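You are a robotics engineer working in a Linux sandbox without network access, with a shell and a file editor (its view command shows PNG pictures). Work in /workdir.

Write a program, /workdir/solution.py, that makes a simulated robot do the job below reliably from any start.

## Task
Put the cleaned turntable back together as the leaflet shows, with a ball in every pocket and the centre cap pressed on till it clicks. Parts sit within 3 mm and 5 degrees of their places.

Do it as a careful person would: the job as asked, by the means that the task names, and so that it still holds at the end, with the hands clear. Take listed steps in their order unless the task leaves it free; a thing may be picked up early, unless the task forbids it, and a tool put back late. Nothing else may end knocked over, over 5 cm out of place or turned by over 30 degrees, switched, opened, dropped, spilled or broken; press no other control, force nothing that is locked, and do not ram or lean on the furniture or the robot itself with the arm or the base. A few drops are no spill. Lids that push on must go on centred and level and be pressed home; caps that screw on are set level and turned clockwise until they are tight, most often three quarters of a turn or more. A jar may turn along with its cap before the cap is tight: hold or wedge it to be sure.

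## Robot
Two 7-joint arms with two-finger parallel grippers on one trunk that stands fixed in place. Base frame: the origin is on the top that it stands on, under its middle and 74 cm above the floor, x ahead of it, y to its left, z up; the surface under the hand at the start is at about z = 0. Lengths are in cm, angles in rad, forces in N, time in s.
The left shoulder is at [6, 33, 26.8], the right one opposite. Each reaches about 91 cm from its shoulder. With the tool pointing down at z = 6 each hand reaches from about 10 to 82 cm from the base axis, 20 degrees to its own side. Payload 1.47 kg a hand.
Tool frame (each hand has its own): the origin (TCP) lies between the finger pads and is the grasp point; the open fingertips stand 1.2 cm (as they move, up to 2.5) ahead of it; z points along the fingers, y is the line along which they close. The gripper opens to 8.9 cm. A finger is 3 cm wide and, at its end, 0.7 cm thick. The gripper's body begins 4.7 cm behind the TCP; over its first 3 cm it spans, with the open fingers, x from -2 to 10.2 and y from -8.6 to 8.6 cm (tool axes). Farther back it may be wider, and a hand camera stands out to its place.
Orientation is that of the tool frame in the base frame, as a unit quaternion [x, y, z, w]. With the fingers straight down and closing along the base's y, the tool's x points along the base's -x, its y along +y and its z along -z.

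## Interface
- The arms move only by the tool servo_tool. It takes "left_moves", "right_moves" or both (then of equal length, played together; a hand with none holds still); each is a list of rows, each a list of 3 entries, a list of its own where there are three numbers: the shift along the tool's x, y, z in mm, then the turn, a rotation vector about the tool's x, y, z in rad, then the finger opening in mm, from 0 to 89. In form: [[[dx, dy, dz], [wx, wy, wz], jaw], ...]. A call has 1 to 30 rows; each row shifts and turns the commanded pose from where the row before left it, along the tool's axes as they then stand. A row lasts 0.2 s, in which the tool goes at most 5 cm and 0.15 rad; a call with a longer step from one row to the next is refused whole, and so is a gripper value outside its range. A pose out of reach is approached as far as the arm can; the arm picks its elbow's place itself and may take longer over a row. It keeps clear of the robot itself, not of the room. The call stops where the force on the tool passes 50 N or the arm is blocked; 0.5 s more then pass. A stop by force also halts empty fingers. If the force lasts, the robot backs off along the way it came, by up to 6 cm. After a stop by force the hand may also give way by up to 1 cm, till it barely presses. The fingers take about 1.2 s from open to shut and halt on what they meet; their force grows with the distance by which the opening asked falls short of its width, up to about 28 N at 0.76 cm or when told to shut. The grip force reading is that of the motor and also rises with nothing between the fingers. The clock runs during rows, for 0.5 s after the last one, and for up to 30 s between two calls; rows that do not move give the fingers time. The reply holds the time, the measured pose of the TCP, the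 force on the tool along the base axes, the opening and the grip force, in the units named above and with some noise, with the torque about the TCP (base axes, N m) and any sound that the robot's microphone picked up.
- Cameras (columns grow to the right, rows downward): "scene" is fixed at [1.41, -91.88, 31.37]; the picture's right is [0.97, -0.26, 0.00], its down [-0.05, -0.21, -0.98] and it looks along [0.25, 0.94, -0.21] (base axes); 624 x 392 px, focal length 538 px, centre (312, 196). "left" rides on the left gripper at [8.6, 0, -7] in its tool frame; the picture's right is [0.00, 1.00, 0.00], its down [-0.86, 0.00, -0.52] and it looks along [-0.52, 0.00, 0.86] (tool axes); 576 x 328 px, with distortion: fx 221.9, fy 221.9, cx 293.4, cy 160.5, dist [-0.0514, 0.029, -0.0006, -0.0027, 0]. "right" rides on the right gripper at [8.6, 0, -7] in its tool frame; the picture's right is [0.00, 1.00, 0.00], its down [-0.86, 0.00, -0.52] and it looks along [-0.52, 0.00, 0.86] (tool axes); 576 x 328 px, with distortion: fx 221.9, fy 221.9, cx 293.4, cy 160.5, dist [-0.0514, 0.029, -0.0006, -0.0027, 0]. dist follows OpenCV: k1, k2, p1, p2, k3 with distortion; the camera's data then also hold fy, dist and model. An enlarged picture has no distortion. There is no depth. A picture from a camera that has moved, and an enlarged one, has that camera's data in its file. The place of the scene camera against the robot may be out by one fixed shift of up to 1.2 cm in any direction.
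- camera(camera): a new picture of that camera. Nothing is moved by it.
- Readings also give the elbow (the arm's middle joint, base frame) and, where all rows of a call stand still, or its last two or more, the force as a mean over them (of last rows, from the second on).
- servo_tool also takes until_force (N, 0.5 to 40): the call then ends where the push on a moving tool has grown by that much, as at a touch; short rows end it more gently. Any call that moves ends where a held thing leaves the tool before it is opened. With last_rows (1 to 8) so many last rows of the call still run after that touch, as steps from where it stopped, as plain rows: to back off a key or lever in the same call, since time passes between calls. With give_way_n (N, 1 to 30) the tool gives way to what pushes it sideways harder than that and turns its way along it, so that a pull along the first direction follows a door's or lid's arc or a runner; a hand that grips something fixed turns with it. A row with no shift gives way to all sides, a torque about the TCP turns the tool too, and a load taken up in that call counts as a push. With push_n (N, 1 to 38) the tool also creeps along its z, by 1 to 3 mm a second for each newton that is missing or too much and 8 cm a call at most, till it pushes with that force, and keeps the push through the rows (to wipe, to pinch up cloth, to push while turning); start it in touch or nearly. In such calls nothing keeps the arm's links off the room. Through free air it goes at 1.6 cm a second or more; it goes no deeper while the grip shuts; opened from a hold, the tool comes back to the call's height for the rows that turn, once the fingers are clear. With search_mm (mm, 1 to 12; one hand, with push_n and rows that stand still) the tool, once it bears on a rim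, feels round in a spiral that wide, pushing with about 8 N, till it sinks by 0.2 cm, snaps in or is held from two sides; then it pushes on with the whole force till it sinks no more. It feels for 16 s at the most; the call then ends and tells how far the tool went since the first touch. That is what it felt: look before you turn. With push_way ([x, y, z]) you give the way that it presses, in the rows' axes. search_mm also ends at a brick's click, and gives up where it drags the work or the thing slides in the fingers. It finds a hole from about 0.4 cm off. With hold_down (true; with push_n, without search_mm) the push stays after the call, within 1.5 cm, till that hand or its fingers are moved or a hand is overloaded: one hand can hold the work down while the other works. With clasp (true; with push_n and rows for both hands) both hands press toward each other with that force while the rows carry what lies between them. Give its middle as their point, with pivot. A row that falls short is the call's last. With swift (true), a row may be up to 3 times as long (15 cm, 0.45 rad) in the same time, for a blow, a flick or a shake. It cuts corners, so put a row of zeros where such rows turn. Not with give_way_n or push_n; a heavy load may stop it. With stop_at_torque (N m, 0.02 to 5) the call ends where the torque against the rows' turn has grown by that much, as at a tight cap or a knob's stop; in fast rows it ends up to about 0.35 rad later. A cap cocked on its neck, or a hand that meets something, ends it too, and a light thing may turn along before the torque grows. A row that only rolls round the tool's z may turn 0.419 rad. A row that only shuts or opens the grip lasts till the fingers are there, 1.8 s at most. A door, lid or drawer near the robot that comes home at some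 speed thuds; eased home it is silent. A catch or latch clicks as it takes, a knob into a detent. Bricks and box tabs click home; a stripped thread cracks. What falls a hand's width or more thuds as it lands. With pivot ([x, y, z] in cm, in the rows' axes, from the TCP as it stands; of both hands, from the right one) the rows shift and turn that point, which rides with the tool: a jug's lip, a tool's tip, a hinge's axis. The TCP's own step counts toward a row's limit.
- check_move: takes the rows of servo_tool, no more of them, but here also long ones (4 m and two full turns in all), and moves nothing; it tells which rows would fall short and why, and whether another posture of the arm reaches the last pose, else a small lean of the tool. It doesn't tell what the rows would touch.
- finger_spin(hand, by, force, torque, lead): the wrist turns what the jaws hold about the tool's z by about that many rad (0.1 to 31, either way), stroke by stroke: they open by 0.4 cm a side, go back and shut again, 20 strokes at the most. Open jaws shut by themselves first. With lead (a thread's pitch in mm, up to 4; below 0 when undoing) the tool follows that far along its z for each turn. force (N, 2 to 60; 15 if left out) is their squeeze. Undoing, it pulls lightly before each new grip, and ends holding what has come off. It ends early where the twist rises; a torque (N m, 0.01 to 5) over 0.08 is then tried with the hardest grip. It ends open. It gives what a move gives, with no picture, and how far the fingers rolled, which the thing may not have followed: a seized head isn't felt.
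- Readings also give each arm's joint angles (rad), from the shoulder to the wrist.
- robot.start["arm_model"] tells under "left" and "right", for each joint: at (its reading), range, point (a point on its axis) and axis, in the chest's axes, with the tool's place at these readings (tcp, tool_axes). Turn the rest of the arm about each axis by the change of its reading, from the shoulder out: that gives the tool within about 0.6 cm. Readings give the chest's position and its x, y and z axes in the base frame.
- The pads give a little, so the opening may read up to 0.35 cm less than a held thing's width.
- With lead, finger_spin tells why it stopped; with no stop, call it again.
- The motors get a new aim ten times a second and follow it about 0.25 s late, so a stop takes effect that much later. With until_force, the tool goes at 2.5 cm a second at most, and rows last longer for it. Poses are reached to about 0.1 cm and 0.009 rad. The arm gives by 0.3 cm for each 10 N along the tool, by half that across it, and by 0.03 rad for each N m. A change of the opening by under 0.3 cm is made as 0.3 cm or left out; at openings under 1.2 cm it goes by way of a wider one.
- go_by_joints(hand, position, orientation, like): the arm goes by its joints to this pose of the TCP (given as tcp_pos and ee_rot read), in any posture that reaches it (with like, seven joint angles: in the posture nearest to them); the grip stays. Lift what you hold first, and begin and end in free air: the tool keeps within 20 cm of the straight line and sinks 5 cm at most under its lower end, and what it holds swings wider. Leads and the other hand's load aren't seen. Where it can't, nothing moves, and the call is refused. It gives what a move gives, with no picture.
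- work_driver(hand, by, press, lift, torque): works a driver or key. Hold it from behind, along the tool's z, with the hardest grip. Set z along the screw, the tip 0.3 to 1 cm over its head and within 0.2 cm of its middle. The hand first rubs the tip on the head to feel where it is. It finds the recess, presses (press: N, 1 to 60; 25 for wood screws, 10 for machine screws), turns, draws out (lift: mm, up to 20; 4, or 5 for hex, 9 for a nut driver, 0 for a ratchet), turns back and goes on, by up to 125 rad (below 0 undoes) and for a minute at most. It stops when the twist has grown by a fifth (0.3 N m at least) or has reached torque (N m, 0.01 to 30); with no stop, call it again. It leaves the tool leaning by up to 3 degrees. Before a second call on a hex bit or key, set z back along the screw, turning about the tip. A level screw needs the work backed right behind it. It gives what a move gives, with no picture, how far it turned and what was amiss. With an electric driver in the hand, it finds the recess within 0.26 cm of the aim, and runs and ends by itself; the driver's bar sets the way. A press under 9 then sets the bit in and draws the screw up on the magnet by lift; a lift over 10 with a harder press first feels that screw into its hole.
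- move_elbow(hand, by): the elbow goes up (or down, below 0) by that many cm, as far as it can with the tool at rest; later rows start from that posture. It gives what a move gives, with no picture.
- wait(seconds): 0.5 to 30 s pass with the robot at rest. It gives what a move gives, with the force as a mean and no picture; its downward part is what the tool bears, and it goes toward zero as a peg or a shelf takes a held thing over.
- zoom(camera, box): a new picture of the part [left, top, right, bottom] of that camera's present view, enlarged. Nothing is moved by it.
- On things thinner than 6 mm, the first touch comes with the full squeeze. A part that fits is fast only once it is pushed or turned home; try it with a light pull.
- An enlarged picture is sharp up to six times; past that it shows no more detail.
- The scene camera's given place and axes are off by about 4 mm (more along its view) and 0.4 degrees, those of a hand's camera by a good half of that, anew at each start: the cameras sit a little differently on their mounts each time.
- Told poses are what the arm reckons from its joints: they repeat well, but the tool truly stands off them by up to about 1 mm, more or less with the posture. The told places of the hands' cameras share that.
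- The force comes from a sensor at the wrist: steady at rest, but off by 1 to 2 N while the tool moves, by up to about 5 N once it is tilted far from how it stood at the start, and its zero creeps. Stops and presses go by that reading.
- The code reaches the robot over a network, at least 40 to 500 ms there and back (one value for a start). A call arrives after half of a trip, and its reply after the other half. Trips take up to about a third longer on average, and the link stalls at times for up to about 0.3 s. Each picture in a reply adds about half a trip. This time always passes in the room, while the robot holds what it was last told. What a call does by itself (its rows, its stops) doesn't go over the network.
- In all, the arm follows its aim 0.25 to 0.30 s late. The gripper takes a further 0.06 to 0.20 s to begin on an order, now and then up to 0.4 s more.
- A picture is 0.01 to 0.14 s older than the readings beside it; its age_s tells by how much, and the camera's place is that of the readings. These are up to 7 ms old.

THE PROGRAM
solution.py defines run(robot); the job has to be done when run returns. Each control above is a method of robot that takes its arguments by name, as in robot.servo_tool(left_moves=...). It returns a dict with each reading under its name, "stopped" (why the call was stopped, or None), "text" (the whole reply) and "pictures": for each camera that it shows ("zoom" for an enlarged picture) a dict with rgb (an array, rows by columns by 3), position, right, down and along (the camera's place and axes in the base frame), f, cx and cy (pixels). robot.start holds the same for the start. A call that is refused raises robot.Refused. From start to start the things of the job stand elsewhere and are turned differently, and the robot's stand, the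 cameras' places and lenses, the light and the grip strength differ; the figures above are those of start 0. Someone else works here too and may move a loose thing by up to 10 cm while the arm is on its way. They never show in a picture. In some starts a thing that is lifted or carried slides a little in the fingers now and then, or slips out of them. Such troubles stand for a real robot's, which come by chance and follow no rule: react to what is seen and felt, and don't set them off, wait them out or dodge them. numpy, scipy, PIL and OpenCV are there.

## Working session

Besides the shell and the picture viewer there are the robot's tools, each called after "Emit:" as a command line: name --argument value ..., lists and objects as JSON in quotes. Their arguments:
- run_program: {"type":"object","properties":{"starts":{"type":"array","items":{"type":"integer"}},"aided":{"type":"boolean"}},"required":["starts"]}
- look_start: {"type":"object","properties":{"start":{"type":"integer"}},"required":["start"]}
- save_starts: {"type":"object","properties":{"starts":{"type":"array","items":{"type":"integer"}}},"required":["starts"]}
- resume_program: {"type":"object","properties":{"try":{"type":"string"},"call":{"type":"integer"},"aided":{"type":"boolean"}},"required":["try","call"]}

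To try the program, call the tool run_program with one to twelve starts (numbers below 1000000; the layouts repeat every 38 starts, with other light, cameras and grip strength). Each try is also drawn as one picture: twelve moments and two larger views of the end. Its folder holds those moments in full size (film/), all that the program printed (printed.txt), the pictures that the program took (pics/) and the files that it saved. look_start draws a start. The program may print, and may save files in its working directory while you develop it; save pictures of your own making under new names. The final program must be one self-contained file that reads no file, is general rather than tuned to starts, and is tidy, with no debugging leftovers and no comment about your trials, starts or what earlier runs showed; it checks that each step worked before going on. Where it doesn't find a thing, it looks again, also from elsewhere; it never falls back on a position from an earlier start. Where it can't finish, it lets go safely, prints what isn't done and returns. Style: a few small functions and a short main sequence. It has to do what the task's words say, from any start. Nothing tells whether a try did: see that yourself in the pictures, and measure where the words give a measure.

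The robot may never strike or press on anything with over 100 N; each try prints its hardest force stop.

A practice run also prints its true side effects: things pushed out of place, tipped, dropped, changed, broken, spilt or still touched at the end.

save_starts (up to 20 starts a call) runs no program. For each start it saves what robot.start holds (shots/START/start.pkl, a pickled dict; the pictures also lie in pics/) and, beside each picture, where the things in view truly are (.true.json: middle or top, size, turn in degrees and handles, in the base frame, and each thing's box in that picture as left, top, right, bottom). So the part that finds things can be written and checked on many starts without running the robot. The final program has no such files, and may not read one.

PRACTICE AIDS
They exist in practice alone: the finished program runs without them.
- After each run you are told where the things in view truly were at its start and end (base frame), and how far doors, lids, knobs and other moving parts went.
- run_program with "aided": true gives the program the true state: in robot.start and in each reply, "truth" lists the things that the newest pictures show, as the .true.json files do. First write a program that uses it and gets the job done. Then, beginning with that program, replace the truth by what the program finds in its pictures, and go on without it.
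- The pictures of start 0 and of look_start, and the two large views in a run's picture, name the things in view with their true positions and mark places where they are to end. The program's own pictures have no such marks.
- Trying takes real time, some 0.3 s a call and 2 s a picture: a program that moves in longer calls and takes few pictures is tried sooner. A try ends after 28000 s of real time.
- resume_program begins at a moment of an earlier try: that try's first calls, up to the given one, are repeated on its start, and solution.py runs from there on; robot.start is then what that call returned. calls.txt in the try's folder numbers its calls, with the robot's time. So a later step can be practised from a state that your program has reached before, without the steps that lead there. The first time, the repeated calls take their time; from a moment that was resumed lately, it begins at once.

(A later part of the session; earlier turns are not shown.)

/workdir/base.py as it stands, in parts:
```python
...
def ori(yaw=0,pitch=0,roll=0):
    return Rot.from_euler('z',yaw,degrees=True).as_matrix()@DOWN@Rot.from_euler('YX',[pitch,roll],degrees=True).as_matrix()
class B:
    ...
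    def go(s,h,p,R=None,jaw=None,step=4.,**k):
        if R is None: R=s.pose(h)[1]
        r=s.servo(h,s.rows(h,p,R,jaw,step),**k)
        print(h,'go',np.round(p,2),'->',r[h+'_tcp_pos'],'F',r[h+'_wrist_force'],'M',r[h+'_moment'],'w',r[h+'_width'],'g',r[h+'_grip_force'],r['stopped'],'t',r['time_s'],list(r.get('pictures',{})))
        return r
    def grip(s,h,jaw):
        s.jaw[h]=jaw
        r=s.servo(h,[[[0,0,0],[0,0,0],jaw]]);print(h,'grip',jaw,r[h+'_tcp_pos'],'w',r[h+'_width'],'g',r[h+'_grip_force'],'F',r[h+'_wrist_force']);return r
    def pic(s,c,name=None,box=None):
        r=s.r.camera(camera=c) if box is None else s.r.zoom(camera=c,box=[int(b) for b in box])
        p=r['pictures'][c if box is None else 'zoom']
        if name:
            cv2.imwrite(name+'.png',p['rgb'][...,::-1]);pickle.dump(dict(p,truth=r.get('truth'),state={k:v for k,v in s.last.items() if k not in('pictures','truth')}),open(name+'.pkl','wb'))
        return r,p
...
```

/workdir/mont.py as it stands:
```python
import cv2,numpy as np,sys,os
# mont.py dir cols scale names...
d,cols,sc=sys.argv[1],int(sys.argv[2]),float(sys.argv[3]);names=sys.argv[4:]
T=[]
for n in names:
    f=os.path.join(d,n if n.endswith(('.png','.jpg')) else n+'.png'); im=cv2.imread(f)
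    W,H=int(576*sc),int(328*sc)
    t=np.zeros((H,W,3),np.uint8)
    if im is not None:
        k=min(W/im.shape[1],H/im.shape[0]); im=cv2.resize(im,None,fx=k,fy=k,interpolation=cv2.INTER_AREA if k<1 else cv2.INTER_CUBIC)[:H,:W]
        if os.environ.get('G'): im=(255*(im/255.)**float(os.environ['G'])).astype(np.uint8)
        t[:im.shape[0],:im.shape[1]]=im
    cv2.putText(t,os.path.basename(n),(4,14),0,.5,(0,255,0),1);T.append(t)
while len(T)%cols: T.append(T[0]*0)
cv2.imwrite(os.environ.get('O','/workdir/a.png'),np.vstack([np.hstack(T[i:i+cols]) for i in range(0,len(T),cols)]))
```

View /workdir/a.png

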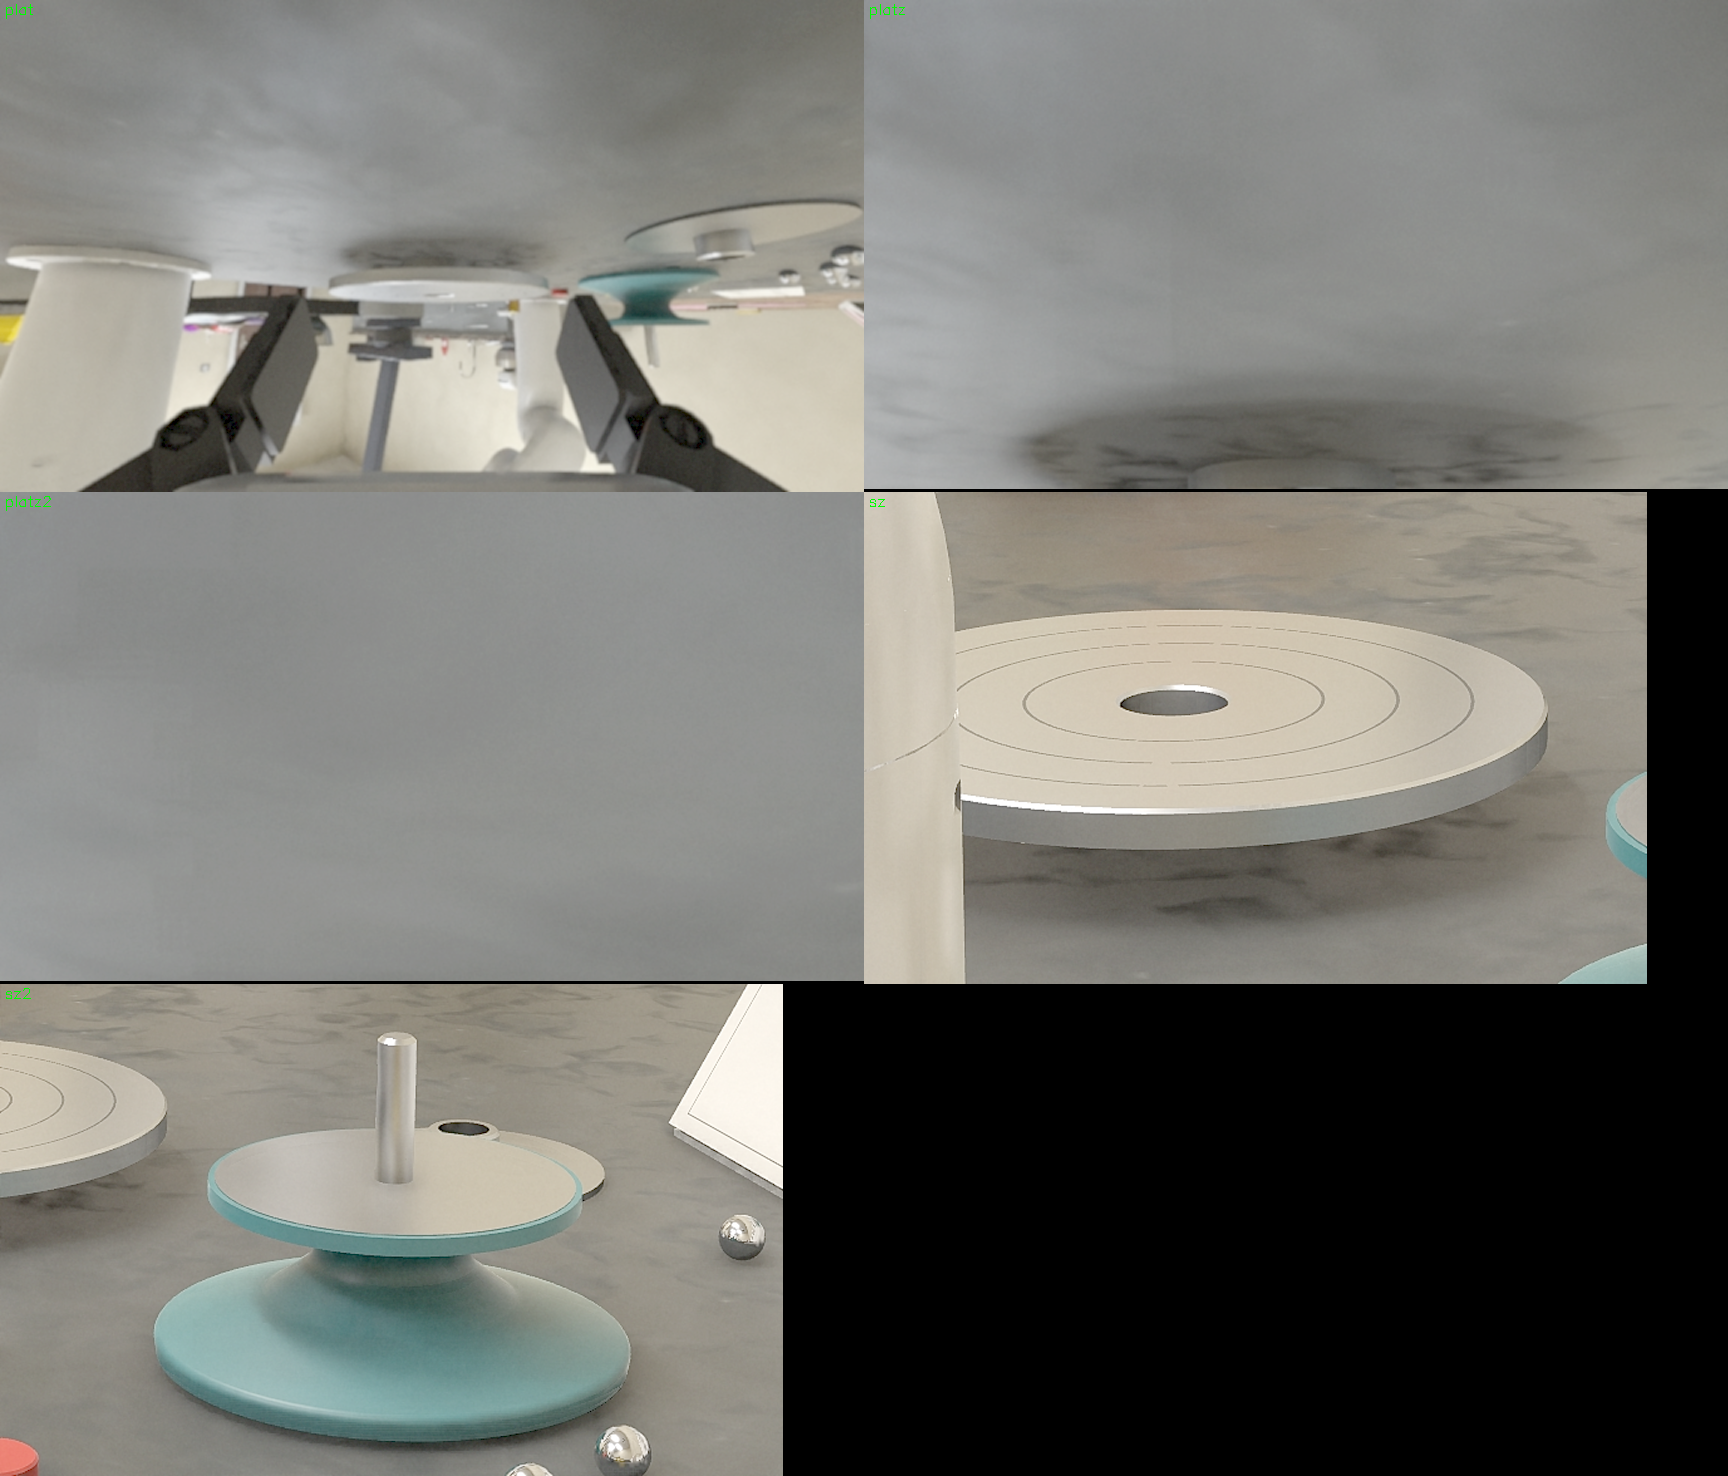

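```bash
cd /workdir; cat > kin.py <<'E'
class Chain:
    def __init__(s,start,h):
        m=start['arm_model'][h]; c=np.array(start['chest position'])
        s.at=np.array(m['at']); s.lim=np.array(m['range']); s.pt=np.array(m['point'])+c
        s.ax=np.array(m['axis']); s.ax/=np.linalg.norm(s.ax,axis=1)[:,None]
        s.tcp=np.array(m['tcp'])+c; s.R=Rot.from_matrix(np.array(m['tool_axes']).T).as_matrix()
    def fk(s,q):
        q=np.atleast_2d(q); n=len(q)
        R=np.tile(np.eye(3),(n,1,1)); t=np.zeros((n,3)); P=np.zeros((n,7,3)); A=np.zeros((n,7,3))
        for j in range(7):
            P[:,j]=R@s.pt[j]+t; A[:,j]=R@s.ax[j]
            R=R@Rot.from_rotvec(np.outer(q[:,j]-s.at[j],s.ax[j])).as_matrix()
            t=P[:,j]-R@s.pt[j]
        return R@s.tcp+t,R@s.R,P,A
    def ik(s,p,R,q,it=60,pull=.1):
        q=np.atleast_2d(q).astype(float).copy(); mid=s.lim.mean(1); half=(s.lim[:,1]-s.lim[:,0])/2
        for i in range(it):
            pp,RR,P,A=s.fk(q)
            e=np.hstack([(p-pp)/30,Rot.from_matrix(R@RR.transpose(0,2,1)).as_rotvec()])
            J=np.concatenate([np.cross(A,pp[:,None]-P)/30,A],2).transpose(0,2,1)
            Ji=J.transpose(0,2,1)@np.linalg.inv(J@J.transpose(0,2,1)+1e-3*np.eye(6))
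            g=-((q-mid)/half)**5*3; g[:,2]-=q[:,2]
            g*=pull*(i<it-6)
            d=(Ji@(e-(J@g[...,None])[...,0])[...,None])[...,0]+g
            d/=np.maximum(1,np.abs(d).max(1)/.35)[:,None]
            q=np.clip(q+d,s.lim[:,0],s.lim[:,1])
        return q,np.linalg.norm(e,axis=1)*30
def side(az,dip,cam):
    a,t=np.radians([az,dip]); z=np.array([np.cos(a)*np.cos(t),np.sin(a)*np.cos(t),-np.sin(t)])
    x=cam*np.array([-np.sin(a),np.cos(a),0]); return np.column_stack([x,np.cross(z,x),z])
E
cat > t.py <<'E'
exec(open('base.py').read());exec(open('kin.py').read())
np.set_printoptions(precision=2,suppress=True,linewidth=160)
d=pickle.load(open('shots/0/start.pkl','rb'));C=Chain(d,'left')
print(C.fk([0.002, 0.066, -0.119, 1.979, 0.438, 1.766, 0.552])[:3]); print(C.fk(np.zeros(7)))
print(Chain(d,'right').fk(np.zeros(7)))
rng=np.random.default_rng(0)
def best(p,R):
    q0=np.array([0,0,0,1.5,0,1.5,0])+rng.uniform(-1,1,(40,7))*[1.5,.5,.3,.5,2,1,2.5]
    q,e=C.ik(p,R,q0); m=np.minimum(q-C.lim[:,0],C.lim[:,1]-q).min(1)
    sc=np.where(e<.1,np.minimum(m,.5)-.2*abs(q[:,2]),-9); i=sc.argmax(); return q[i],sc[i],C.fk(q[i])[2][0,[3,5]].ravel()
for c,dip,z in (([22.9,10.5],31,3),([33.6,-13],0,10.2),([33.6,17],0,10.2),([23.3,53.3],31,3)):
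  print(c)
  for az in range(-180,180,30):
    R=side(az,dip,1); p=np.r_[np.array(c)-8*R[:2,2],z]; print(az,*best(p,R))
E
python3 t.py
```

```text
(array([[39.97, 26.01, 24.96]]), array([[[ 0.52,  0.67, -0.53],
        [ 0.47, -0.74, -0.48],
        [-0.71, -0.  , -0.71]]]), array([[[ 5.99, 32.99, 26.78],
        [ 5.99, 32.99, 26.78],
        [ 7.92, 32.98, 56.02],
        [13.13, 33.6 , 55.68],
        [46.9 , 37.63, 46.95],
        [46.9 , 37.63, 46.95],
        [47.85, 33.13, 35.52]]]))
(array([[ -4.11,  32.98, 115.  ]]), array([[[-1., -0., -0.],
        [ 0., -1., -0.],
        [-0., -0.,  1.]]]), array([[[  5.99,  32.99,  26.78],
        [  5.99,  32.99,  26.78],
        [  5.99,  32.99,  56.08],
        [ 11.24,  32.99,  56.08],
        [  3.49,  32.99,  90.33],
        [  3.49,  32.99,  90.33],
        [ -4.11,  32.98, 100.02]]]), array([[[ 0.,  0., -1.],
        [ 0.,  1.,  0.],
        [ 0.,  0., -1.],
        [ 0.,  1.,  0.],
        [ 0.,  0., -1.],
        [ 0.,  1.,  0.],
        [ 0.,  0., -1.]]]))
(array([[ -4.1 , -33.  , 115.01]]), array([[[-1.,  0., -0.],
        [-0., -1., -0.],
        [-0., -0.,  1.]]]), array([[[  5.99, -33.01,  26.78],
        [  5.99, -33.01,  26.78],
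        [  6.  , -33.01,  56.08],
        [ 11.25, -33.01,  56.09],
        [  3.5 , -33.01,  90.34],
        [  3.5 , -33.01,  90.34],
        [ -4.1 , -33.01, 100.03]]]), array([[[ 0.,  0.,  1.],
        [-0.,  1.,  0.],
        [-0., -0.,  1.],
        [-0.,  1.,  0.],
        [-0.,  0.,  1.],
        [-0.,  1., -0.],
        [-0., -0.,  1.]]]))
[22.9, 10.5]
-180 [ 0.47  0.63 -0.    1.96  0.4   1.53 -1.33] 0.4999490808873336 [25.29 23.26 47.26 47.11 12.28 22.04]
-150 [ 0.22  0.46  0.01  2.29  0.65  1.33 -1.3 ] 0.498946587273172 [23.24 29.03 50.72 42.87 24.39 21.98]
-120 [ 0.03  0.26 -0.01  2.66  0.98  1.15 -1.36] 0.4949594635690022 [18.53 32.6  53.78 33.6  32.25 22.07]
-90 [-0.69  0.77  0.07  2.83 -1.89 -0.77  1.08] 0.31980911286410585 [24.9  48.15 44.07 19.34 41.97  9.96]
-60 [-2.03  1.14  0.52  3.    2.86 -0.02  2.41] 0.05351923128902136 [-4.26 59.71 34.98 12.51 39.85 11.37]
-30 [ 0.61 -1.28  1.9   3.03 -1.94 -0.28 -0.83] -0.2458974912066344 [-20.31  45.22  33.5   -1.43  18.62  20.51]
0 [ 1.7   0.16  0.19  2.83 -1.18  1.11 -1.72] 0.2877002920231596 [ 3.7  23.37 54.86 -1.24 11.61 22.15]
30 [ 1.58  0.37  0.14  2.46 -0.82  1.27 -1.8 ] 0.471893804503622 [ 5.12 17.47 52.17  1.09 -0.13 22.06]
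60 [ 1.39  0.56  0.11  2.1  -0.55  1.47 -1.79] 0.4770968637792732 [ 9.03 13.16 48.78  9.35 -9.61 22.06]
90 [ 1.22  0.71  0.03  1.82 -0.29  1.63 -1.74] 0.4932378654963452 [ 13.76  11.26  45.59  21.63 -13.65  22.13]
120 [ 0.97  0.79  0.01  1.67 -0.06  1.72 -1.6 ] 0.4970185133609948 [ 19.63  12.72  43.79  34.75 -10.49  22.22]
150 [ 0.72  0.76  0.    1.73  0.17  1.68 -1.45] 0.49901577001137676 [23.98 17.22 44.5  44.27 -0.74 22.17]
[33.6, -13]
-180 [-2.38 -1.8   1.36  0.44  3.05  2.74 -0.36] -9.0 [30.37 16.88 21.08 59.93 -0.96 14.71]
-150 [ 0.43  1.15  0.01  1.18  1.12  1.99 -0.85] 0.49702301835025603 [32.19 20.75 33.84 59.4   7.67 15.91]
-120 [ 0.38  0.72 -0.    2.    1.43  1.63 -1.16] 0.49936460810415867 [27.7  24.44 45.27 47.29 16.83 17.15]
-90 [ 0.46  0.46  0.    2.55  2.03  1.51 -1.45] 0.4999056861501135 [21.86 25.08 50.69 32.71 19.68 17.74]
-60 [-0.36  0.85  0.96  2.8   2.63  1.39 -2.24] 0.17254384465288308 [29.95 37.39 43.89 21.37 17.67 16.14]
-30 [ 1.58  0.45  0.01  2.58 -2.08  1.52 -1.67] 0.49893585241211713 [ 5.87 15.55 50.91  5.68  3.99 17.76]
0 [ 1.61  0.7   0.08  2.04 -1.49  1.66 -1.96] 0.4833125922614658 [  4.6   10.07  45.73   0.92 -10.1   17.22]
30 [ 1.58  1.12  0.07  1.24 -1.19  2.   -2.25] 0.48506259455929607 [  5.37   4.35  34.9    2.92 -25.21  16.12]
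60 [-1.52 -1.78  1.31  0.29  0.4   2.35  3.05] -9.0 [  9.49   3.82  21.98   9.89 -30.64  15.27]
90 [ 1.26  1.59  0.19  0.52  1.66 -1.66  0.49] -9.0 [ 13.84   4.82  21.19  22.   -27.6   10.48]
120 [ 1.02  1.4   0.03  0.56 -0.01  2.68 -1.53] -9.0 [ 21.35   7.49  26.73  39.11 -22.3   21.24]
150 [-2.   -1.72  1.57  0.45  0.1   2.97  2.99] -9.0 [ 22.75   8.76  22.52  43.88 -18.84  17.55]
[33.6, 17]
-180 [ 0.17  1.25  0.1   0.95  0.33  2.47 -1.22] 0.48090580235042596 [34.92 27.4  31.07 66.28 19.64 17.32]
-150 [-0.07  0.97  0.03  1.5   0.57  2.15 -1.2 ] 0.49392926899231754 [33.04 34.76 39.1  60.53 35.71 17.28]
-120 [-0.31  0.71 -0.    2.01  0.78  1.88 -1.28] 0.49999599359533137 [27.99 40.   45.57 48.04 46.4  17.47]
-90 [-0.56  0.48  0.    2.5   1.02  1.66 -1.43] 0.4998567093262642 [21.45 42.71 50.29 32.56 49.68 17.72]
-60 [-0.81  0.34 -0.    2.94  1.28  1.53 -1.7 ] 0.21668626231322968 [16.06 43.6  52.71 18.12 45.79 17.73]
-30 [-1.97  1.63 -0.34  2.95 -2.05 -0.72  0.18] 0.137204113065779 [-6.78 59.05 20.13  1.57 26.87  8.82]
0 [ 1.65  0.35  0.19  2.94 -1.31  1.6  -1.43] 0.18473790084316968 [ 3.88 18.34 52.61  0.92 15.89 17.71]
30 [ 1.49  0.49  0.11  2.49 -1.04  1.7  -1.69] 0.47803418730745284 [ 6.81 14.64 50.21  4.86  1.42 17.75]
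60 [ 1.29  0.71  0.07  2.   -0.81  1.91 -1.84] 0.4859345925021198 [ 12.02  10.64  45.5   15.52 -10.29  17.53]
90 [ 1.06  0.97  0.05  1.49 -0.6   2.18 -1.9 ] 0.4909839607618218 [ 18.99   9.17  39.02  31.12 -15.68  17.38]
120 [ 0.82  1.25  0.    0.94 -0.37  2.49 -1.87] 0.4993816332010292 [ 26.02  11.37  31.01  48.   -12.42  17.46]
150 [ 0.52  1.57  0.02  0.33 -0.01  2.81 -1.56] -9.0 [31.36 18.33 21.52 61.62  0.9  17.89]
[23.3, 53.3]
-180 [-0.42  0.62  0.    1.98 -0.36  1.53 -1.78] 0.49982457840339256 [25.44 41.77 47.54 47.48 51.71 22.08]
-150 [-0.69  0.73 -0.    1.78 -0.14  1.66 -1.67] 0.4993238562501447 [24.1  47.82 45.18 44.56 64.71 22.19]
-120 [-0.96  0.74 -0.    1.75  0.08  1.68 -1.52] 0.4999769992702114 [19.59 52.38 44.82 35.   74.38 22.21]
-90 [-1.22  0.66 -0.01  1.91  0.3   1.58 -1.39] 0.49890015723680636 [13.53 53.82 46.67 21.92 77.46 22.11]
-60 [-1.46  0.51 -0.03  2.19  0.53  1.41 -1.33] 0.49472233180505804 [ 8.02 51.85 49.73  9.62 73.36 22.03]
-30 [-1.6   0.33 -0.11  2.53  0.83  1.24 -1.36] 0.47736007671375413 [ 4.98 47.4  52.81  1.56 64.02 22.07]
0 [-2.02  0.76 -0.18  2.64 -2.   -1.02  1.24] 0.4633018664178233 [-5.31 54.2  44.36 -8.41 50.85  9.54]
30 [-2.31  1.02 -0.29  3.12 -1.49 -1.12  0.43] -0.014179312915816922 [-13.76  52.29  37.9    1.06  32.51  12.97]
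60 [ 2.01  1.05 -0.01  3.03  2.49 -0.11  2.17] 0.12684079803926734 [-5.96  7.67 36.88  3.93 28.42 10.35]
90 [ 0.79  0.77 -0.1   2.76  2.05 -0.76  1.93] 0.38190761248953514 [23.33 16.18 44.19 20.62 21.62  9.61]
120 [ 0.05  0.27  0.    2.65 -0.9   1.16 -1.78] 0.4996989068969379 [18.74 32.35 53.68 34.03 31.57 22.08]
150 [-0.17  0.46 -0.    2.29 -0.6   1.34 -1.83] 0.4993951453487812 [23.42 36.01 50.72 43.32 39.53 22.01]
```

```bash
cd /workdir; cat > e4.py <<'E'
def tip(w): return -3+np.sqrt(30.25-(w/2-.9)**2)
def quat(R): return [float(v) for v in Rot.from_matrix(R).as_quat()]
def best(C,p,R):
    rng=np.random.default_rng(0)
    q0=np.array([0,0,0,1.5,0,1.5,0])+rng.uniform(-1,1,(20,7))*[1.5,.5,.3,.5,2,1,2.5]
    q,e=C.ik(p,R,q0,40); m=np.minimum(q-C.lim[:,0],C.lim[:,1]-q).min(1)
    sc=np.where(e<.1,np.minimum(m,.5)-.2*abs(q[:,2]),-9); return q[sc.argmax()]
def jgo(b,h,p,R):
    q=best(Chain(b.m,h),np.array(p,float),R)
    t=b.last['time_s']
    b.last=b.r.go_by_joints(hand=h,position=[float(v) for v in p],orientation=quat(R),like=[float(v) for v in q])
    print('jgo',h,np.round(p,2),b.last[h+'_tcp_pos'],q.round(2),b.last[h+'_joint angles'],b.last['stopped'],b.last['time_s']-t)
def tru(b,name,cam='scene'):
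    r,p=b.pic(cam); o=[t for t in r['truth'] if t['name']==name] if isinstance(r['truth'],list) else [t for t in r['truth']['things'] if t['name']==name]
    print('TRUE',[(t['centre'],t['tilt'],t['foot_top_z']) for t in o])
def rimedge(al):
    # near lower rim edge (along approach, up) when tipped by al degrees
    def rot(p,c,a):
        a=np.radians(a);d=p-c;return c+np.array([d[0]*np.cos(a)+d[1]*np.sin(a),-d[0]*np.sin(a)+d[1]*np.cos(a)])
    a0=np.degrees(np.arctan2(2,6.5)); hub=np.array([3.5,0]); e=rot(np.array([-10.,2]),hub,min(al,a0))
    if al>a0: e=rot(e,rot(np.array([10.,2]),hub,a0),al-a0)
    return e
def run(robot):
    b=B(robot); b.m=robot.start
    h='left';c=np.array([22.9,10.5,0]);az=-125
    d=np.array([np.cos(np.radians(az)),np.sin(np.radians(az)),0]);U=np.array([0,0,1.])
    jgo(b,'right',[40,-12,24],side(130,50,1)@Rot.from_euler('z',90,degrees=True).as_matrix())
    jgo(b,h,[36,30,15],ori(120))
    b.grip(h,30)
    b.go(h,[36,30,3.5]); r=b.go(h,[36,30,1.5],step=.1,until_force=3); print(r['text'])
    b.go(h,[36,30,15])
    def pose(al,th,w,depth,gap=0):
        R=side(az,th,1); e=rimedge(al); E=c+d*e[0]+U*e[1]; up=R[:,1]*np.sign(R[2,1])
        return E+R[:,2]*(depth-tip(w))+up*(w/2-gap),R
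    p,R=pose(0,31,3,2.3,.1)
    jgo(b,h,p-4*d+8*U,R)
    b.go(h,p-4*d+U*.5,R); b.go(h,p-3*d,R); b.go(h,p,R,step=.5,until_force=5); b.go(h,p,R)
    b.pic('left','l0');b.pic('right','r0')
    for al,th in ((4,30),(8,28),(12,26),(16,24),(20,22),(22,22)):
        b.go(h,*pose(al,th,3,2.3),step=.5); r=robot.wait(seconds=.5); print(al,r['left_wrist_force'],r['left_moment']); tru(b,'turntable platter')
    b.pic('left','l1');b.pic('right','r1')
    b.go(h,*pose(22,22,1.1,2.3),jaw=13,step=.2)
    b.grip(h,0); tru(b,'turntable platter')
    p,R=b.pose(h)
    b.go(h,p+U*2,side(az,5,1),step=.3); tru(b,'turntable platter')
    b.go(h,p+U*6,side(az,0,1),step=.5); r=robot.wait(seconds=1); print(r['left_wrist_force'],r['left_moment']); tru(b,'turntable platter')
    b.pic('left','l2');b.pic('right','r2');b.pic('scene','s2',[220,150,380,260])
    r=robot.wait(seconds=10); tru(b,'turntable platter')
E
cat base.py kin.py e4.py > solution.py
```

```text
(no output)
```

Emit:
run_program --starts '[0]' --aided true

```text
start 0: the program ran to its end; ended at 74 s after 46 calls; force stops 0; side effects: tt platter is still touched; picture: runs/007_start0/film.png
truly, at the start (base frame, cm): brass bush middle [13.5, -14.4, 1.9], turned -151.0 degrees; ball cage middle [25.7, -36.4, 0.7], turned 119.0 degrees; steel ball middle [36.5, -23.6, 0.8], turned -98.0 degrees; steel ball middle [50.3, -30.9, 0.8], turned -175.0 degrees; steel ball middle [45.9, -20.1, 0.8], turned 18.0 degrees; steel ball middle [49.2, -6.8, 0.8], turned 15.0 degrees; steel ball middle [49.1, -25.2, 0.8], turned 95.0 degrees; steel ball middle [32.8, -25.4, 0.8], turned -85.0 degrees; steel ball middle [48.7, -16.3, 0.8], turned -133.0 degrees; steel ball middle [20.5, -9.4, 0.8], turned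 110.0 degrees; top race middle [43.7, 5.3, 0.9], turned -107.0 degrees; turntable platter middle [22.9, 10.5, 1.5], turned 14.0 degrees; centre cap middle [19.0, -19.9, 0.6], turned 165.0 degrees; ball holder middle [42.1, -38.5, 0.7], turned -90.0 degrees; leaflet middle [63.5, -13.0, 13.3], turned -90.0 degrees; turntable foot middle [33.6, -13.0, 5.3], turned -90.0 degrees
truly, at the end (base frame, cm): brass bush middle [13.5, -14.4, 1.9], turned -151.0 degrees; ball cage middle [25.7, -36.4, 0.7], turned 119.0 degrees; steel ball middle [36.5, -23.6, 0.8], turned -98.0 degrees; steel ball middle [50.3, -30.9, 0.8], turned -175.0 degrees; steel ball middle [45.9, -20.1, 0.8], turned 18.0 degrees; steel ball middle [49.2, -6.8, 0.8], turned 15.0 degrees; steel ball middle [49.1, -25.2, 0.8], turned 95.0 degrees; steel ball middle [32.8, -25.4, 0.8], turned -85.0 degrees; steel ball middle [48.7, -16.3, 0.8], turned -133.0 degrees; steel ball middle [20.5, -9.4, 0.8], turned 110.0 degrees; top race middle [43.7, 5.3, 0.9], turned -107.0 degrees; turntable platter middle [21.5, 8.8, 12.9], turned 14.0 degrees; centre cap middle [19.0, -19.9, 0.6], turned 165.0 degrees; turntable foot middle [33.6, -13.0, 5.3], turned -90.0 degrees; leaflet middle [63.5, -13.0, 13.3], turned -90.0 degrees; ball holder middle [42.1, -38.5, 0.7], turned -90.0 degrees
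.9000000000000021
left go [30.6  21.49  3.79] -> [30.63, 21.48, 3.71] F [0.9, 2.1, 0.7] M [-0.08, 0.02, 0.07] w 3.0 g 0.2 None t 21.1 []
left go [30.03 20.68  3.29] -> [29.99, 20.75, 3.35] F [1.2, 2.3, 3.2] M [-0.06, 0.0, 0.07] w 3.0 g 0.0 None t 22.2 []
left go [28.3  18.22  3.29] -> [29.6, 20.19, 3.37] F [0.1, 2.2, 1.4] M [-0.1, 0.03, 0.11] w 3.0 g 0.1 stopped in row 4 (left hand): the force on the tool changed by as much as was asked; the commanded pose now lies on the row's line, as far along as the tool got t 23.9 []
left go [28.3  18.22  3.29] -> [28.48, 18.28, 3.31] F [1.7, 3.9, 4.2] M [0.0, 0.01, 0.04] w 3.0 g 0.0 None t 25.0 []
left go [28.19 18.05  4.32] -> [27.99, 17.95, 4.16] F [0.8, 2.3, -0.5] M [-0.07, 0.02, 0.08] w 3.04 g 1.0 None t 27.8 []
4 [1.0, 2.1, -0.9] [-0.1, 0.06, 0.05]
TRUE [([22.7, 10.3, 1.7], 3, [-0.6, 3.9])]
left go [28.08 17.9   5.26] -> [28.12, 17.93, 5.3] F [0.4, 2.1, -0.5] M [-0.06, 0.0, 0.09] w 3.04 g 0.4 None t 31.3 []
8 [0.8, 2.4, -0.4] [-0.07, 0.0, 0.1]
TRUE [([22.7, 10.2, 1.9], 7, [-1.4, 5.2])]
left go [27.94 17.69  6.18] -> [27.97, 17.68, 6.2] F [1.3, 2.9, -0.2] M [-0.05, -0.01, 0.11] w 3.04 g 0.8 None t 34.6 []
12 [1.4, 3.1, -0.1] [-0.06, 0.0, 0.1]
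TRUE [([22.6, 10.1, 2.2], 11, [-2.1, 6.4])]
left go [27.76 17.44  7.08] -> [27.73, 17.41, 7.13] F [0.6, 2.2, -0.4] M [-0.05, -0.01, 0.12] w 3.04 g 0.0 None t 37.9 []
16 [0.5, 2.2, -0.7] [-0.07, 0.02, 0.11]
TRUE [([22.5, 9.9, 2.4], 16, [-2.9, 7.6])]
left go [27.54 17.12  8.29] -> [27.51, 17.14, 8.25] F [0.7, 2.3, -1.7] M [-0.05, 0.02, 0.1] w 3.04 g 0.9 None t 41.4 []
20 [0.4, 2.2, -1.8] [-0.05, 0.01, 0.13]
TRUE [([22.3, 9.7, 2.8], 19, [-3.3, 9.0])]
left go [27.39 16.92  8.95] -> [27.4, 16.92, 8.93] F [1.3, 3.4, -1.6] M [-0.02, -0.03, 0.16] w 3.04 g 1.6 None t 44.7 []
22 [1.5, 3.4, -1.5] [-0.02, -0.02, 0.15]
TRUE [([22.2, 9.6, 3.2], 21, [-3.4, 9.7])]
left go [27.61 17.23  8.07] -> [27.66, 17.2, 8.03] F [0.5, 2.7, -1.5] M [0.03, -0.06, 0.17] w 1.27 g 1.3 None t 49.8 []
left grip 0 [27.66, 17.21, 7.99] w 0.99 g 28.7 F [0.8, 2.6, 0.8]
TRUE [([22.2, 9.5, 3.2], 22, [-3.4, 9.8])]
left go [27.66 17.21  9.99] -> [27.66, 17.21, 9.99] F [0.5, 3.4, -3.9] M [0.44, -0.31, 0.23] w 0.99 g 28.1 None t 54.5 []
TRUE [([21.6, 8.8, 7.9], 6, [4.9, 10.9])]
left go [27.66 17.21 13.99] -> [27.65, 17.3, 14.03] F [0.3, 3.5, -3.8] M [0.49, -0.32, 0.26] w 0.99 g 27.8 None t 57.6 []
[0.4, 3.5, -3.9] [0.5, -0.32, 0.26]
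TRUE [([21.5, 8.8, 12.9], 1, [11.1, 14.6])]
TRUE [([21.5, 8.8, 12.9], 1, [11.1, 14.6])]
```

```bash
cd /workdir; G=0.7 python3 mont.py runs/007_start0 3 1 l0 l1 l2 r0 r1 r2 s2; head -40 runs/007_start0/printed.txt | cut -c1-330
```

```text
jgo right [ 40 -12  24] [39.97, -11.96, 23.97] [ 0.21 -0.02  0.    2.11  0.61  1.45 -2.26] [0.038, -0.026, 0.173, 2.114, 0.609, 1.452, -2.262] None 6.4
jgo left [36 30 15] [36.0, 30.01, 14.96] [ 0.11 -0.48 -0.01  2.73 -0.01  0.89 -0.94] [0.117, -0.482, -0.021, 2.735, -0.009, 0.888, -0.942] None 2.799999999999999
left grip 30 [35.99, 30.01, 15.01] w 3.0 g 0.0 F [0.0, 0.1, -0.1]
left go [36.  30.   3.5] -> [36.04, 30.05, 3.48] F [-0.2, 0.0, -0.2] M [-0.02, -0.03, 0.01] w 3.0 g 0.1 None t 12.6 []
left go [36.  30.   1.5] -> [35.99, 30.02, 2.48] F [0.2, 0.3, 0.3] M [-0.05, 0.0, 0.0] w 3.0 g 0.1 stopped in row 13 (left hand): the force on the tool changed by as much as was asked; the commanded pose now lies on the row's line, as far along as the tool got t 16.1 []
time_s: 16.1
left_tcp_pos: [35.99, 30.02, 2.48]
left_ee_rot: [0.866, -0.501, -0.001, 0.001]
left_wrist_force: [0.2, 0.3, 0.3]
left_moment: [-0.05, 0.0, 0.0]
left_width: 3.0
left_grip_force: 0.1
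left_joint angles: [0.126, -0.072, -0.028, 2.85, -0.003, 0.365, -0.949]
left_elbow: [9.1, 32.8, 56.41]
right_tcp_pos: [40.0, -12.01, 23.98]
right_ee_rot: [0.397, 0.853, 0.143, -0.308]
right_wrist_force: [0.4, 0.7, 0.7]
right_moment: [-0.15, -0.01, 0.07]
right_width: 8.88
right_grip_force: 0.1
right_joint angles: [0.037, -0.026, 0.171, 2.114, 0.609, 1.454, -2.26]
right_elbow: [10.41, -31.9, 56.2]
left joints allow a turn about the tool's z of: [2.094, -4.014]
chest position: [-0.01, -0.01, 26.78]
chest axes: [[1.0, 0.0, 0.0], [0.0, 1.0, 0.0], [0.0, 0.0, 1.0]]
stopped in row 13 (left hand): the force on the tool changed by as much as was asked; the commanded pose now lies on the row's line, as far along as the tool got
left go [36 30 15] -> [35.95, 30.01, 14.95] F [-0.3, 0.1, -0.3] M [0.0, -0.04, -0.01] w 3.0 g 0.0 None t 17.9 []
jgo left [30.6  21.49 11.29] [30.64, 21.49, 11.33] [-0.11  0.11 -0.03  2.49  0.69  1.43 -1.18] [-0.045, 0.108, -0.094, 2.491, 0.691, 1.44, -1.185] None 1.9000000000000021
left go [30.6  21.49  3.79] -> [30.63, 21.48, 3.71] F [0.9, 2.1, 0.7] M [-0.08, 0.02, 0.07] w 3.0 g 0.2 None t 21.1 []
left go [30.03 20.68  3.29] -> [29.99, 20.75, 3.35] F [1.2, 2.3, 3.2] M [-0.06, 0.0, 0.07] w 3.0 g 0.0 None t 22.2 []
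left go [28.3  18.22  3.29] -> [29.6, 20.19, 3.37] F [0.1, 2.2, 1.4] M [-0.1, 0.03, 0.11] w 3.0 g 0.1 stopped in row 4 (left hand): the force on the tool changed by as much as was asked; the commanded pose now lies on the row's line, as far along as the tool got t 23.9 []
left go [28.3  18.22  3.29] -> [28.48, 18.28, 3.31] F [1.7, 3.9, 4.2] M [0.0, 0.01, 0.04] w 3.0 g 0.0 None t 25.0 []
left go [28.19 18.05  4.32] -> [27.99, 17.95, 4.16] F [0.8, 2.3, -0.5] M [-0.07, 0.02, 0.08] w 3.04 g 1.0 None t 27.8 []
4 [1.0, 2.1, -0.9] [-0.1, 0.06, 0.05]
TRUE [([22.7, 10.3, 1.7], 3, [-0.6, 3.9])]
left go [28.08 17.9   5.26] -> [28.12, 17.93, 5.3] F [0.4, 2.1, -0.5] M [-0.06, 0.0, 0.09] w 3.04 g 0.4 None t 31.3 []
8 [0.8, 2.4, -0.4] [-0.07, 0.0, 0.1]
TRUE [([22.7, 10.2, 1.9], 7, [-1.4, 5.2])]
left go [27.94 17.69  6.18] -> [27.97, 17.68, 6.2] F [1.3, 2.9, -0.2] M [-0.05, -0.01, 0.11] w 3.04 g 0.8 None t 34.6 []
12 [1.4, 3.1, -0.1] [-0.06, 0.0, 0.1]
```

View /workdir/a.png

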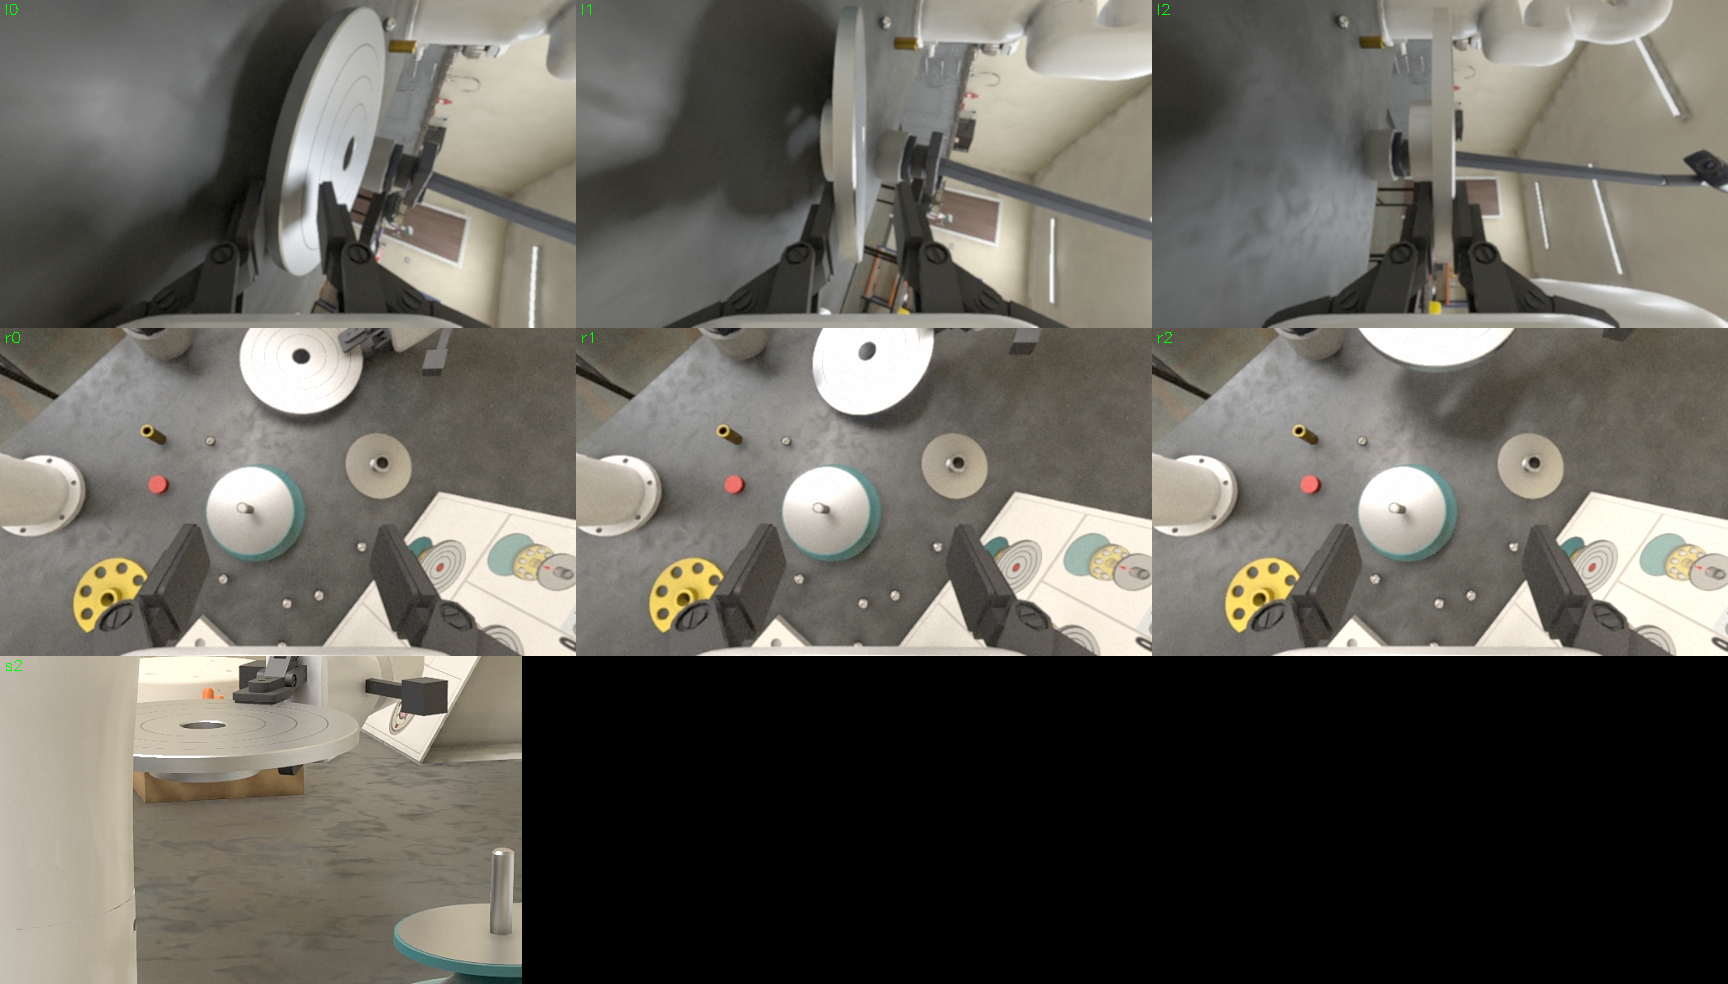

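```bash
cd /workdir; cat > t.py <<'E'
exec(open('base.py').read());exec(open('kin.py').read())
np.set_printoptions(precision=3,suppress=True,linewidth=160)
T=[]
for s in range(12):
    d=pickle.load(open(f'shots/{s}/start.pkl','rb'))
    for h in('left',):
        p=d['pictures'][h];R=Rot.from_quat(d[h+'_ee_rot']).as_matrix()
        print(s,h,R.T@(p['position']-d[h+'_tcp_pos']),R.T@p['right'],R.T@p['along'],p['f'],p['cx'],p['cy'],p['dist'])
        im=cv2.resize(p['rgb'][180:260,160:420,::-1],None,fx=2.4,fy=2.4,interpolation=cv2.INTER_CUBIC)
        im=(255*(im/255.)**.6).astype(np.uint8)
        for x in (30,230): cv2.line(im,(int(x*2.4),0),(int(x*2.4),300),(0,255,0))
        cv2.line(im,(0,41),(700,41),(0,255,0));T.append(im)
cv2.imwrite('a.png',np.vstack([np.hstack(T[i:i+3]) for i in range(0,12,3)]))
E
python3 t.py
cat > e5.py <<'E'
def zoomat(b,h,name,P,half):
    r,p=b.pic(h,name+'_full')
    v=np.array(P)-p['position'];z=v@p['along'];u=p['cx']+p['f']*(v@p['right'])/z;w=p['cy']+p['f']*(v@p['down'])/z
    k=p['f']*half/z
    b.pic(h,name,[max(0,u-k),max(0,w-k),min(576,u+k),min(328,w+k)])
def run(robot):
    b=B(robot); b.m=robot.start
    T={t['name']:np.array(t['centre']) for t in (robot.start['truth'] if isinstance(robot.start['truth'],list) else robot.start['truth']['things'])}
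    def view(h,name,P,half,dist,yaw,elev):
        R=ori(yaw,-(59-elev)); a=R@np.array([-.515,0,.857]); c=np.array(P)-dist*a; p=c-R@np.array([8.6,0,-7])
        try:
            jgo(b,h,np.r_[p[:2],max(p[2],24)],R); b.go(h,p,R); zoomat(b,h,name,P,half); b.go(h,np.r_[p[:2],max(p[2],24)],R)
        except robot.Refused as e: print(name,e)
    jgo(b,'left',[25,45,30],ori(200))
    f=T['turntable foot']*[1,1,0]
    view('right','foot_top',f+[0,0,6],7,24,180,90)
    view('right','foot_side',f+[0,0,7],7,24,90,8)
    view('right','spindle_side',f+[0,0,10],1.5,18,90,8)
    view('right','cage_top',T['ball cage'],6,22,220,90)
    view('right','cage_hub',T['ball cage'],1.8,18,220,90)
    view('right','cage_side',T['ball cage'],3,20,120,20)
    view('right','cap_top',T['centre cap'],1.8,18,180,90)
    view('right','cap_side',T['centre cap'],1.8,20,90,20)
    jgo(b,'right',[25,-45,30],ori(160))
    view('left','bush_top',T['brass bush']+[0,0,1.9],1.5,18,180,90)
    view('left','bush_side',T['brass bush'],2.3,20,-70,25)
    view('left','race_top',T['top race'],6,22,150,90)
    view('left','race_hub',T['top race'],1.8,18,150,90)
    view('left','race_side',T['top race'],3,22,-120,22)
    view('left','plat_top',T['turntable platter'],11,30,180,90)
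    view('left','plat_hub',T['turntable platter']+[0,0,1.5],2,16,180,90)
    view('left','plat_side',T['turntable platter'],4,30,120,8)
E
sed -n '1,/^def rimedge/p' e4.py | head -n -1 > util.py
cat base.py kin.py util.py e5.py > solution.py
```

```text
0 left [ 8.674 -0.073 -7.083] [-0.001  1.    -0.002] [-0.517  0.002  0.856] 221.9 293.4 160.5 [-0.051  0.029 -0.001 -0.003  0.   ]
1 left [ 8.45 -0.01 -7.05] [ 0.001  1.    -0.   ] [-0.517  0.001  0.856] 221.9 293.4 160.5 [-0.051  0.029 -0.001 -0.003  0.   ]
2 left [ 8.66  -0.053 -7.1  ] [ 0.  1. -0.] [-0.517  0.     0.856] 221.9 293.4 160.5 [-0.051  0.029 -0.001 -0.003  0.   ]
3 left [ 8.56  -0.096 -7.08 ] [-0.001  1.     0.001] [-0.518 -0.001  0.855] 221.9 293.4 160.5 [-0.051  0.029 -0.001 -0.003  0.   ]
4 left [ 8.63  -0.033 -7.09 ] [-0.001  1.    -0.001] [-0.518  0.001  0.856] 221.9 293.4 160.5 [-0.051  0.029 -0.001 -0.003  0.   ]
5 left [ 8.5  -0.07 -7.08] [-0.001  1.    -0.002] [-0.515  0.001  0.857] 221.9 293.4 160.5 [-0.051  0.029 -0.001 -0.003  0.   ]
6 left [ 8.49 -0.09 -7.14] [-0.001  1.    -0.001] [-0.516  0.     0.856] 221.9 293.4 160.5 [-0.051  0.029 -0.001 -0.003  0.   ]
7 left [ 8.51  0.06 -7.05] [-0.001  1.    -0.001] [-0.517  0.     0.856] 221.9 293.4 160.5 [-0.051  0.029 -0.001 -0.003  0.   ]
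8 left [ 8.66 -0.08 -7.09] [0.002 1.    0.   ] [-0.517  0.001  0.856] 221.9 293.4 160.5 [-0.051  0.029 -0.001 -0.003  0.   ]
9 left [ 8.71   0.003 -7.06 ] [-0.001  1.     0.001] [-0.518 -0.001  0.856] 221.9 293.4 160.5 [-0.051  0.029 -0.001 -0.003  0.   ]
10 left [ 8.56 -0.09 -7.07] [0. 1. 0.] [-0.517 -0.001  0.856] 221.9 293.4 160.5 [-0.051  0.029 -0.001 -0.003  0.   ]
11 left [ 8.56  0.08 -7.07] [-0.001  1.    -0.001] [-0.518  0.001  0.856] 221.9 293.4 160.5 [-0.051  0.029 -0.001 -0.003  0.   ]
```

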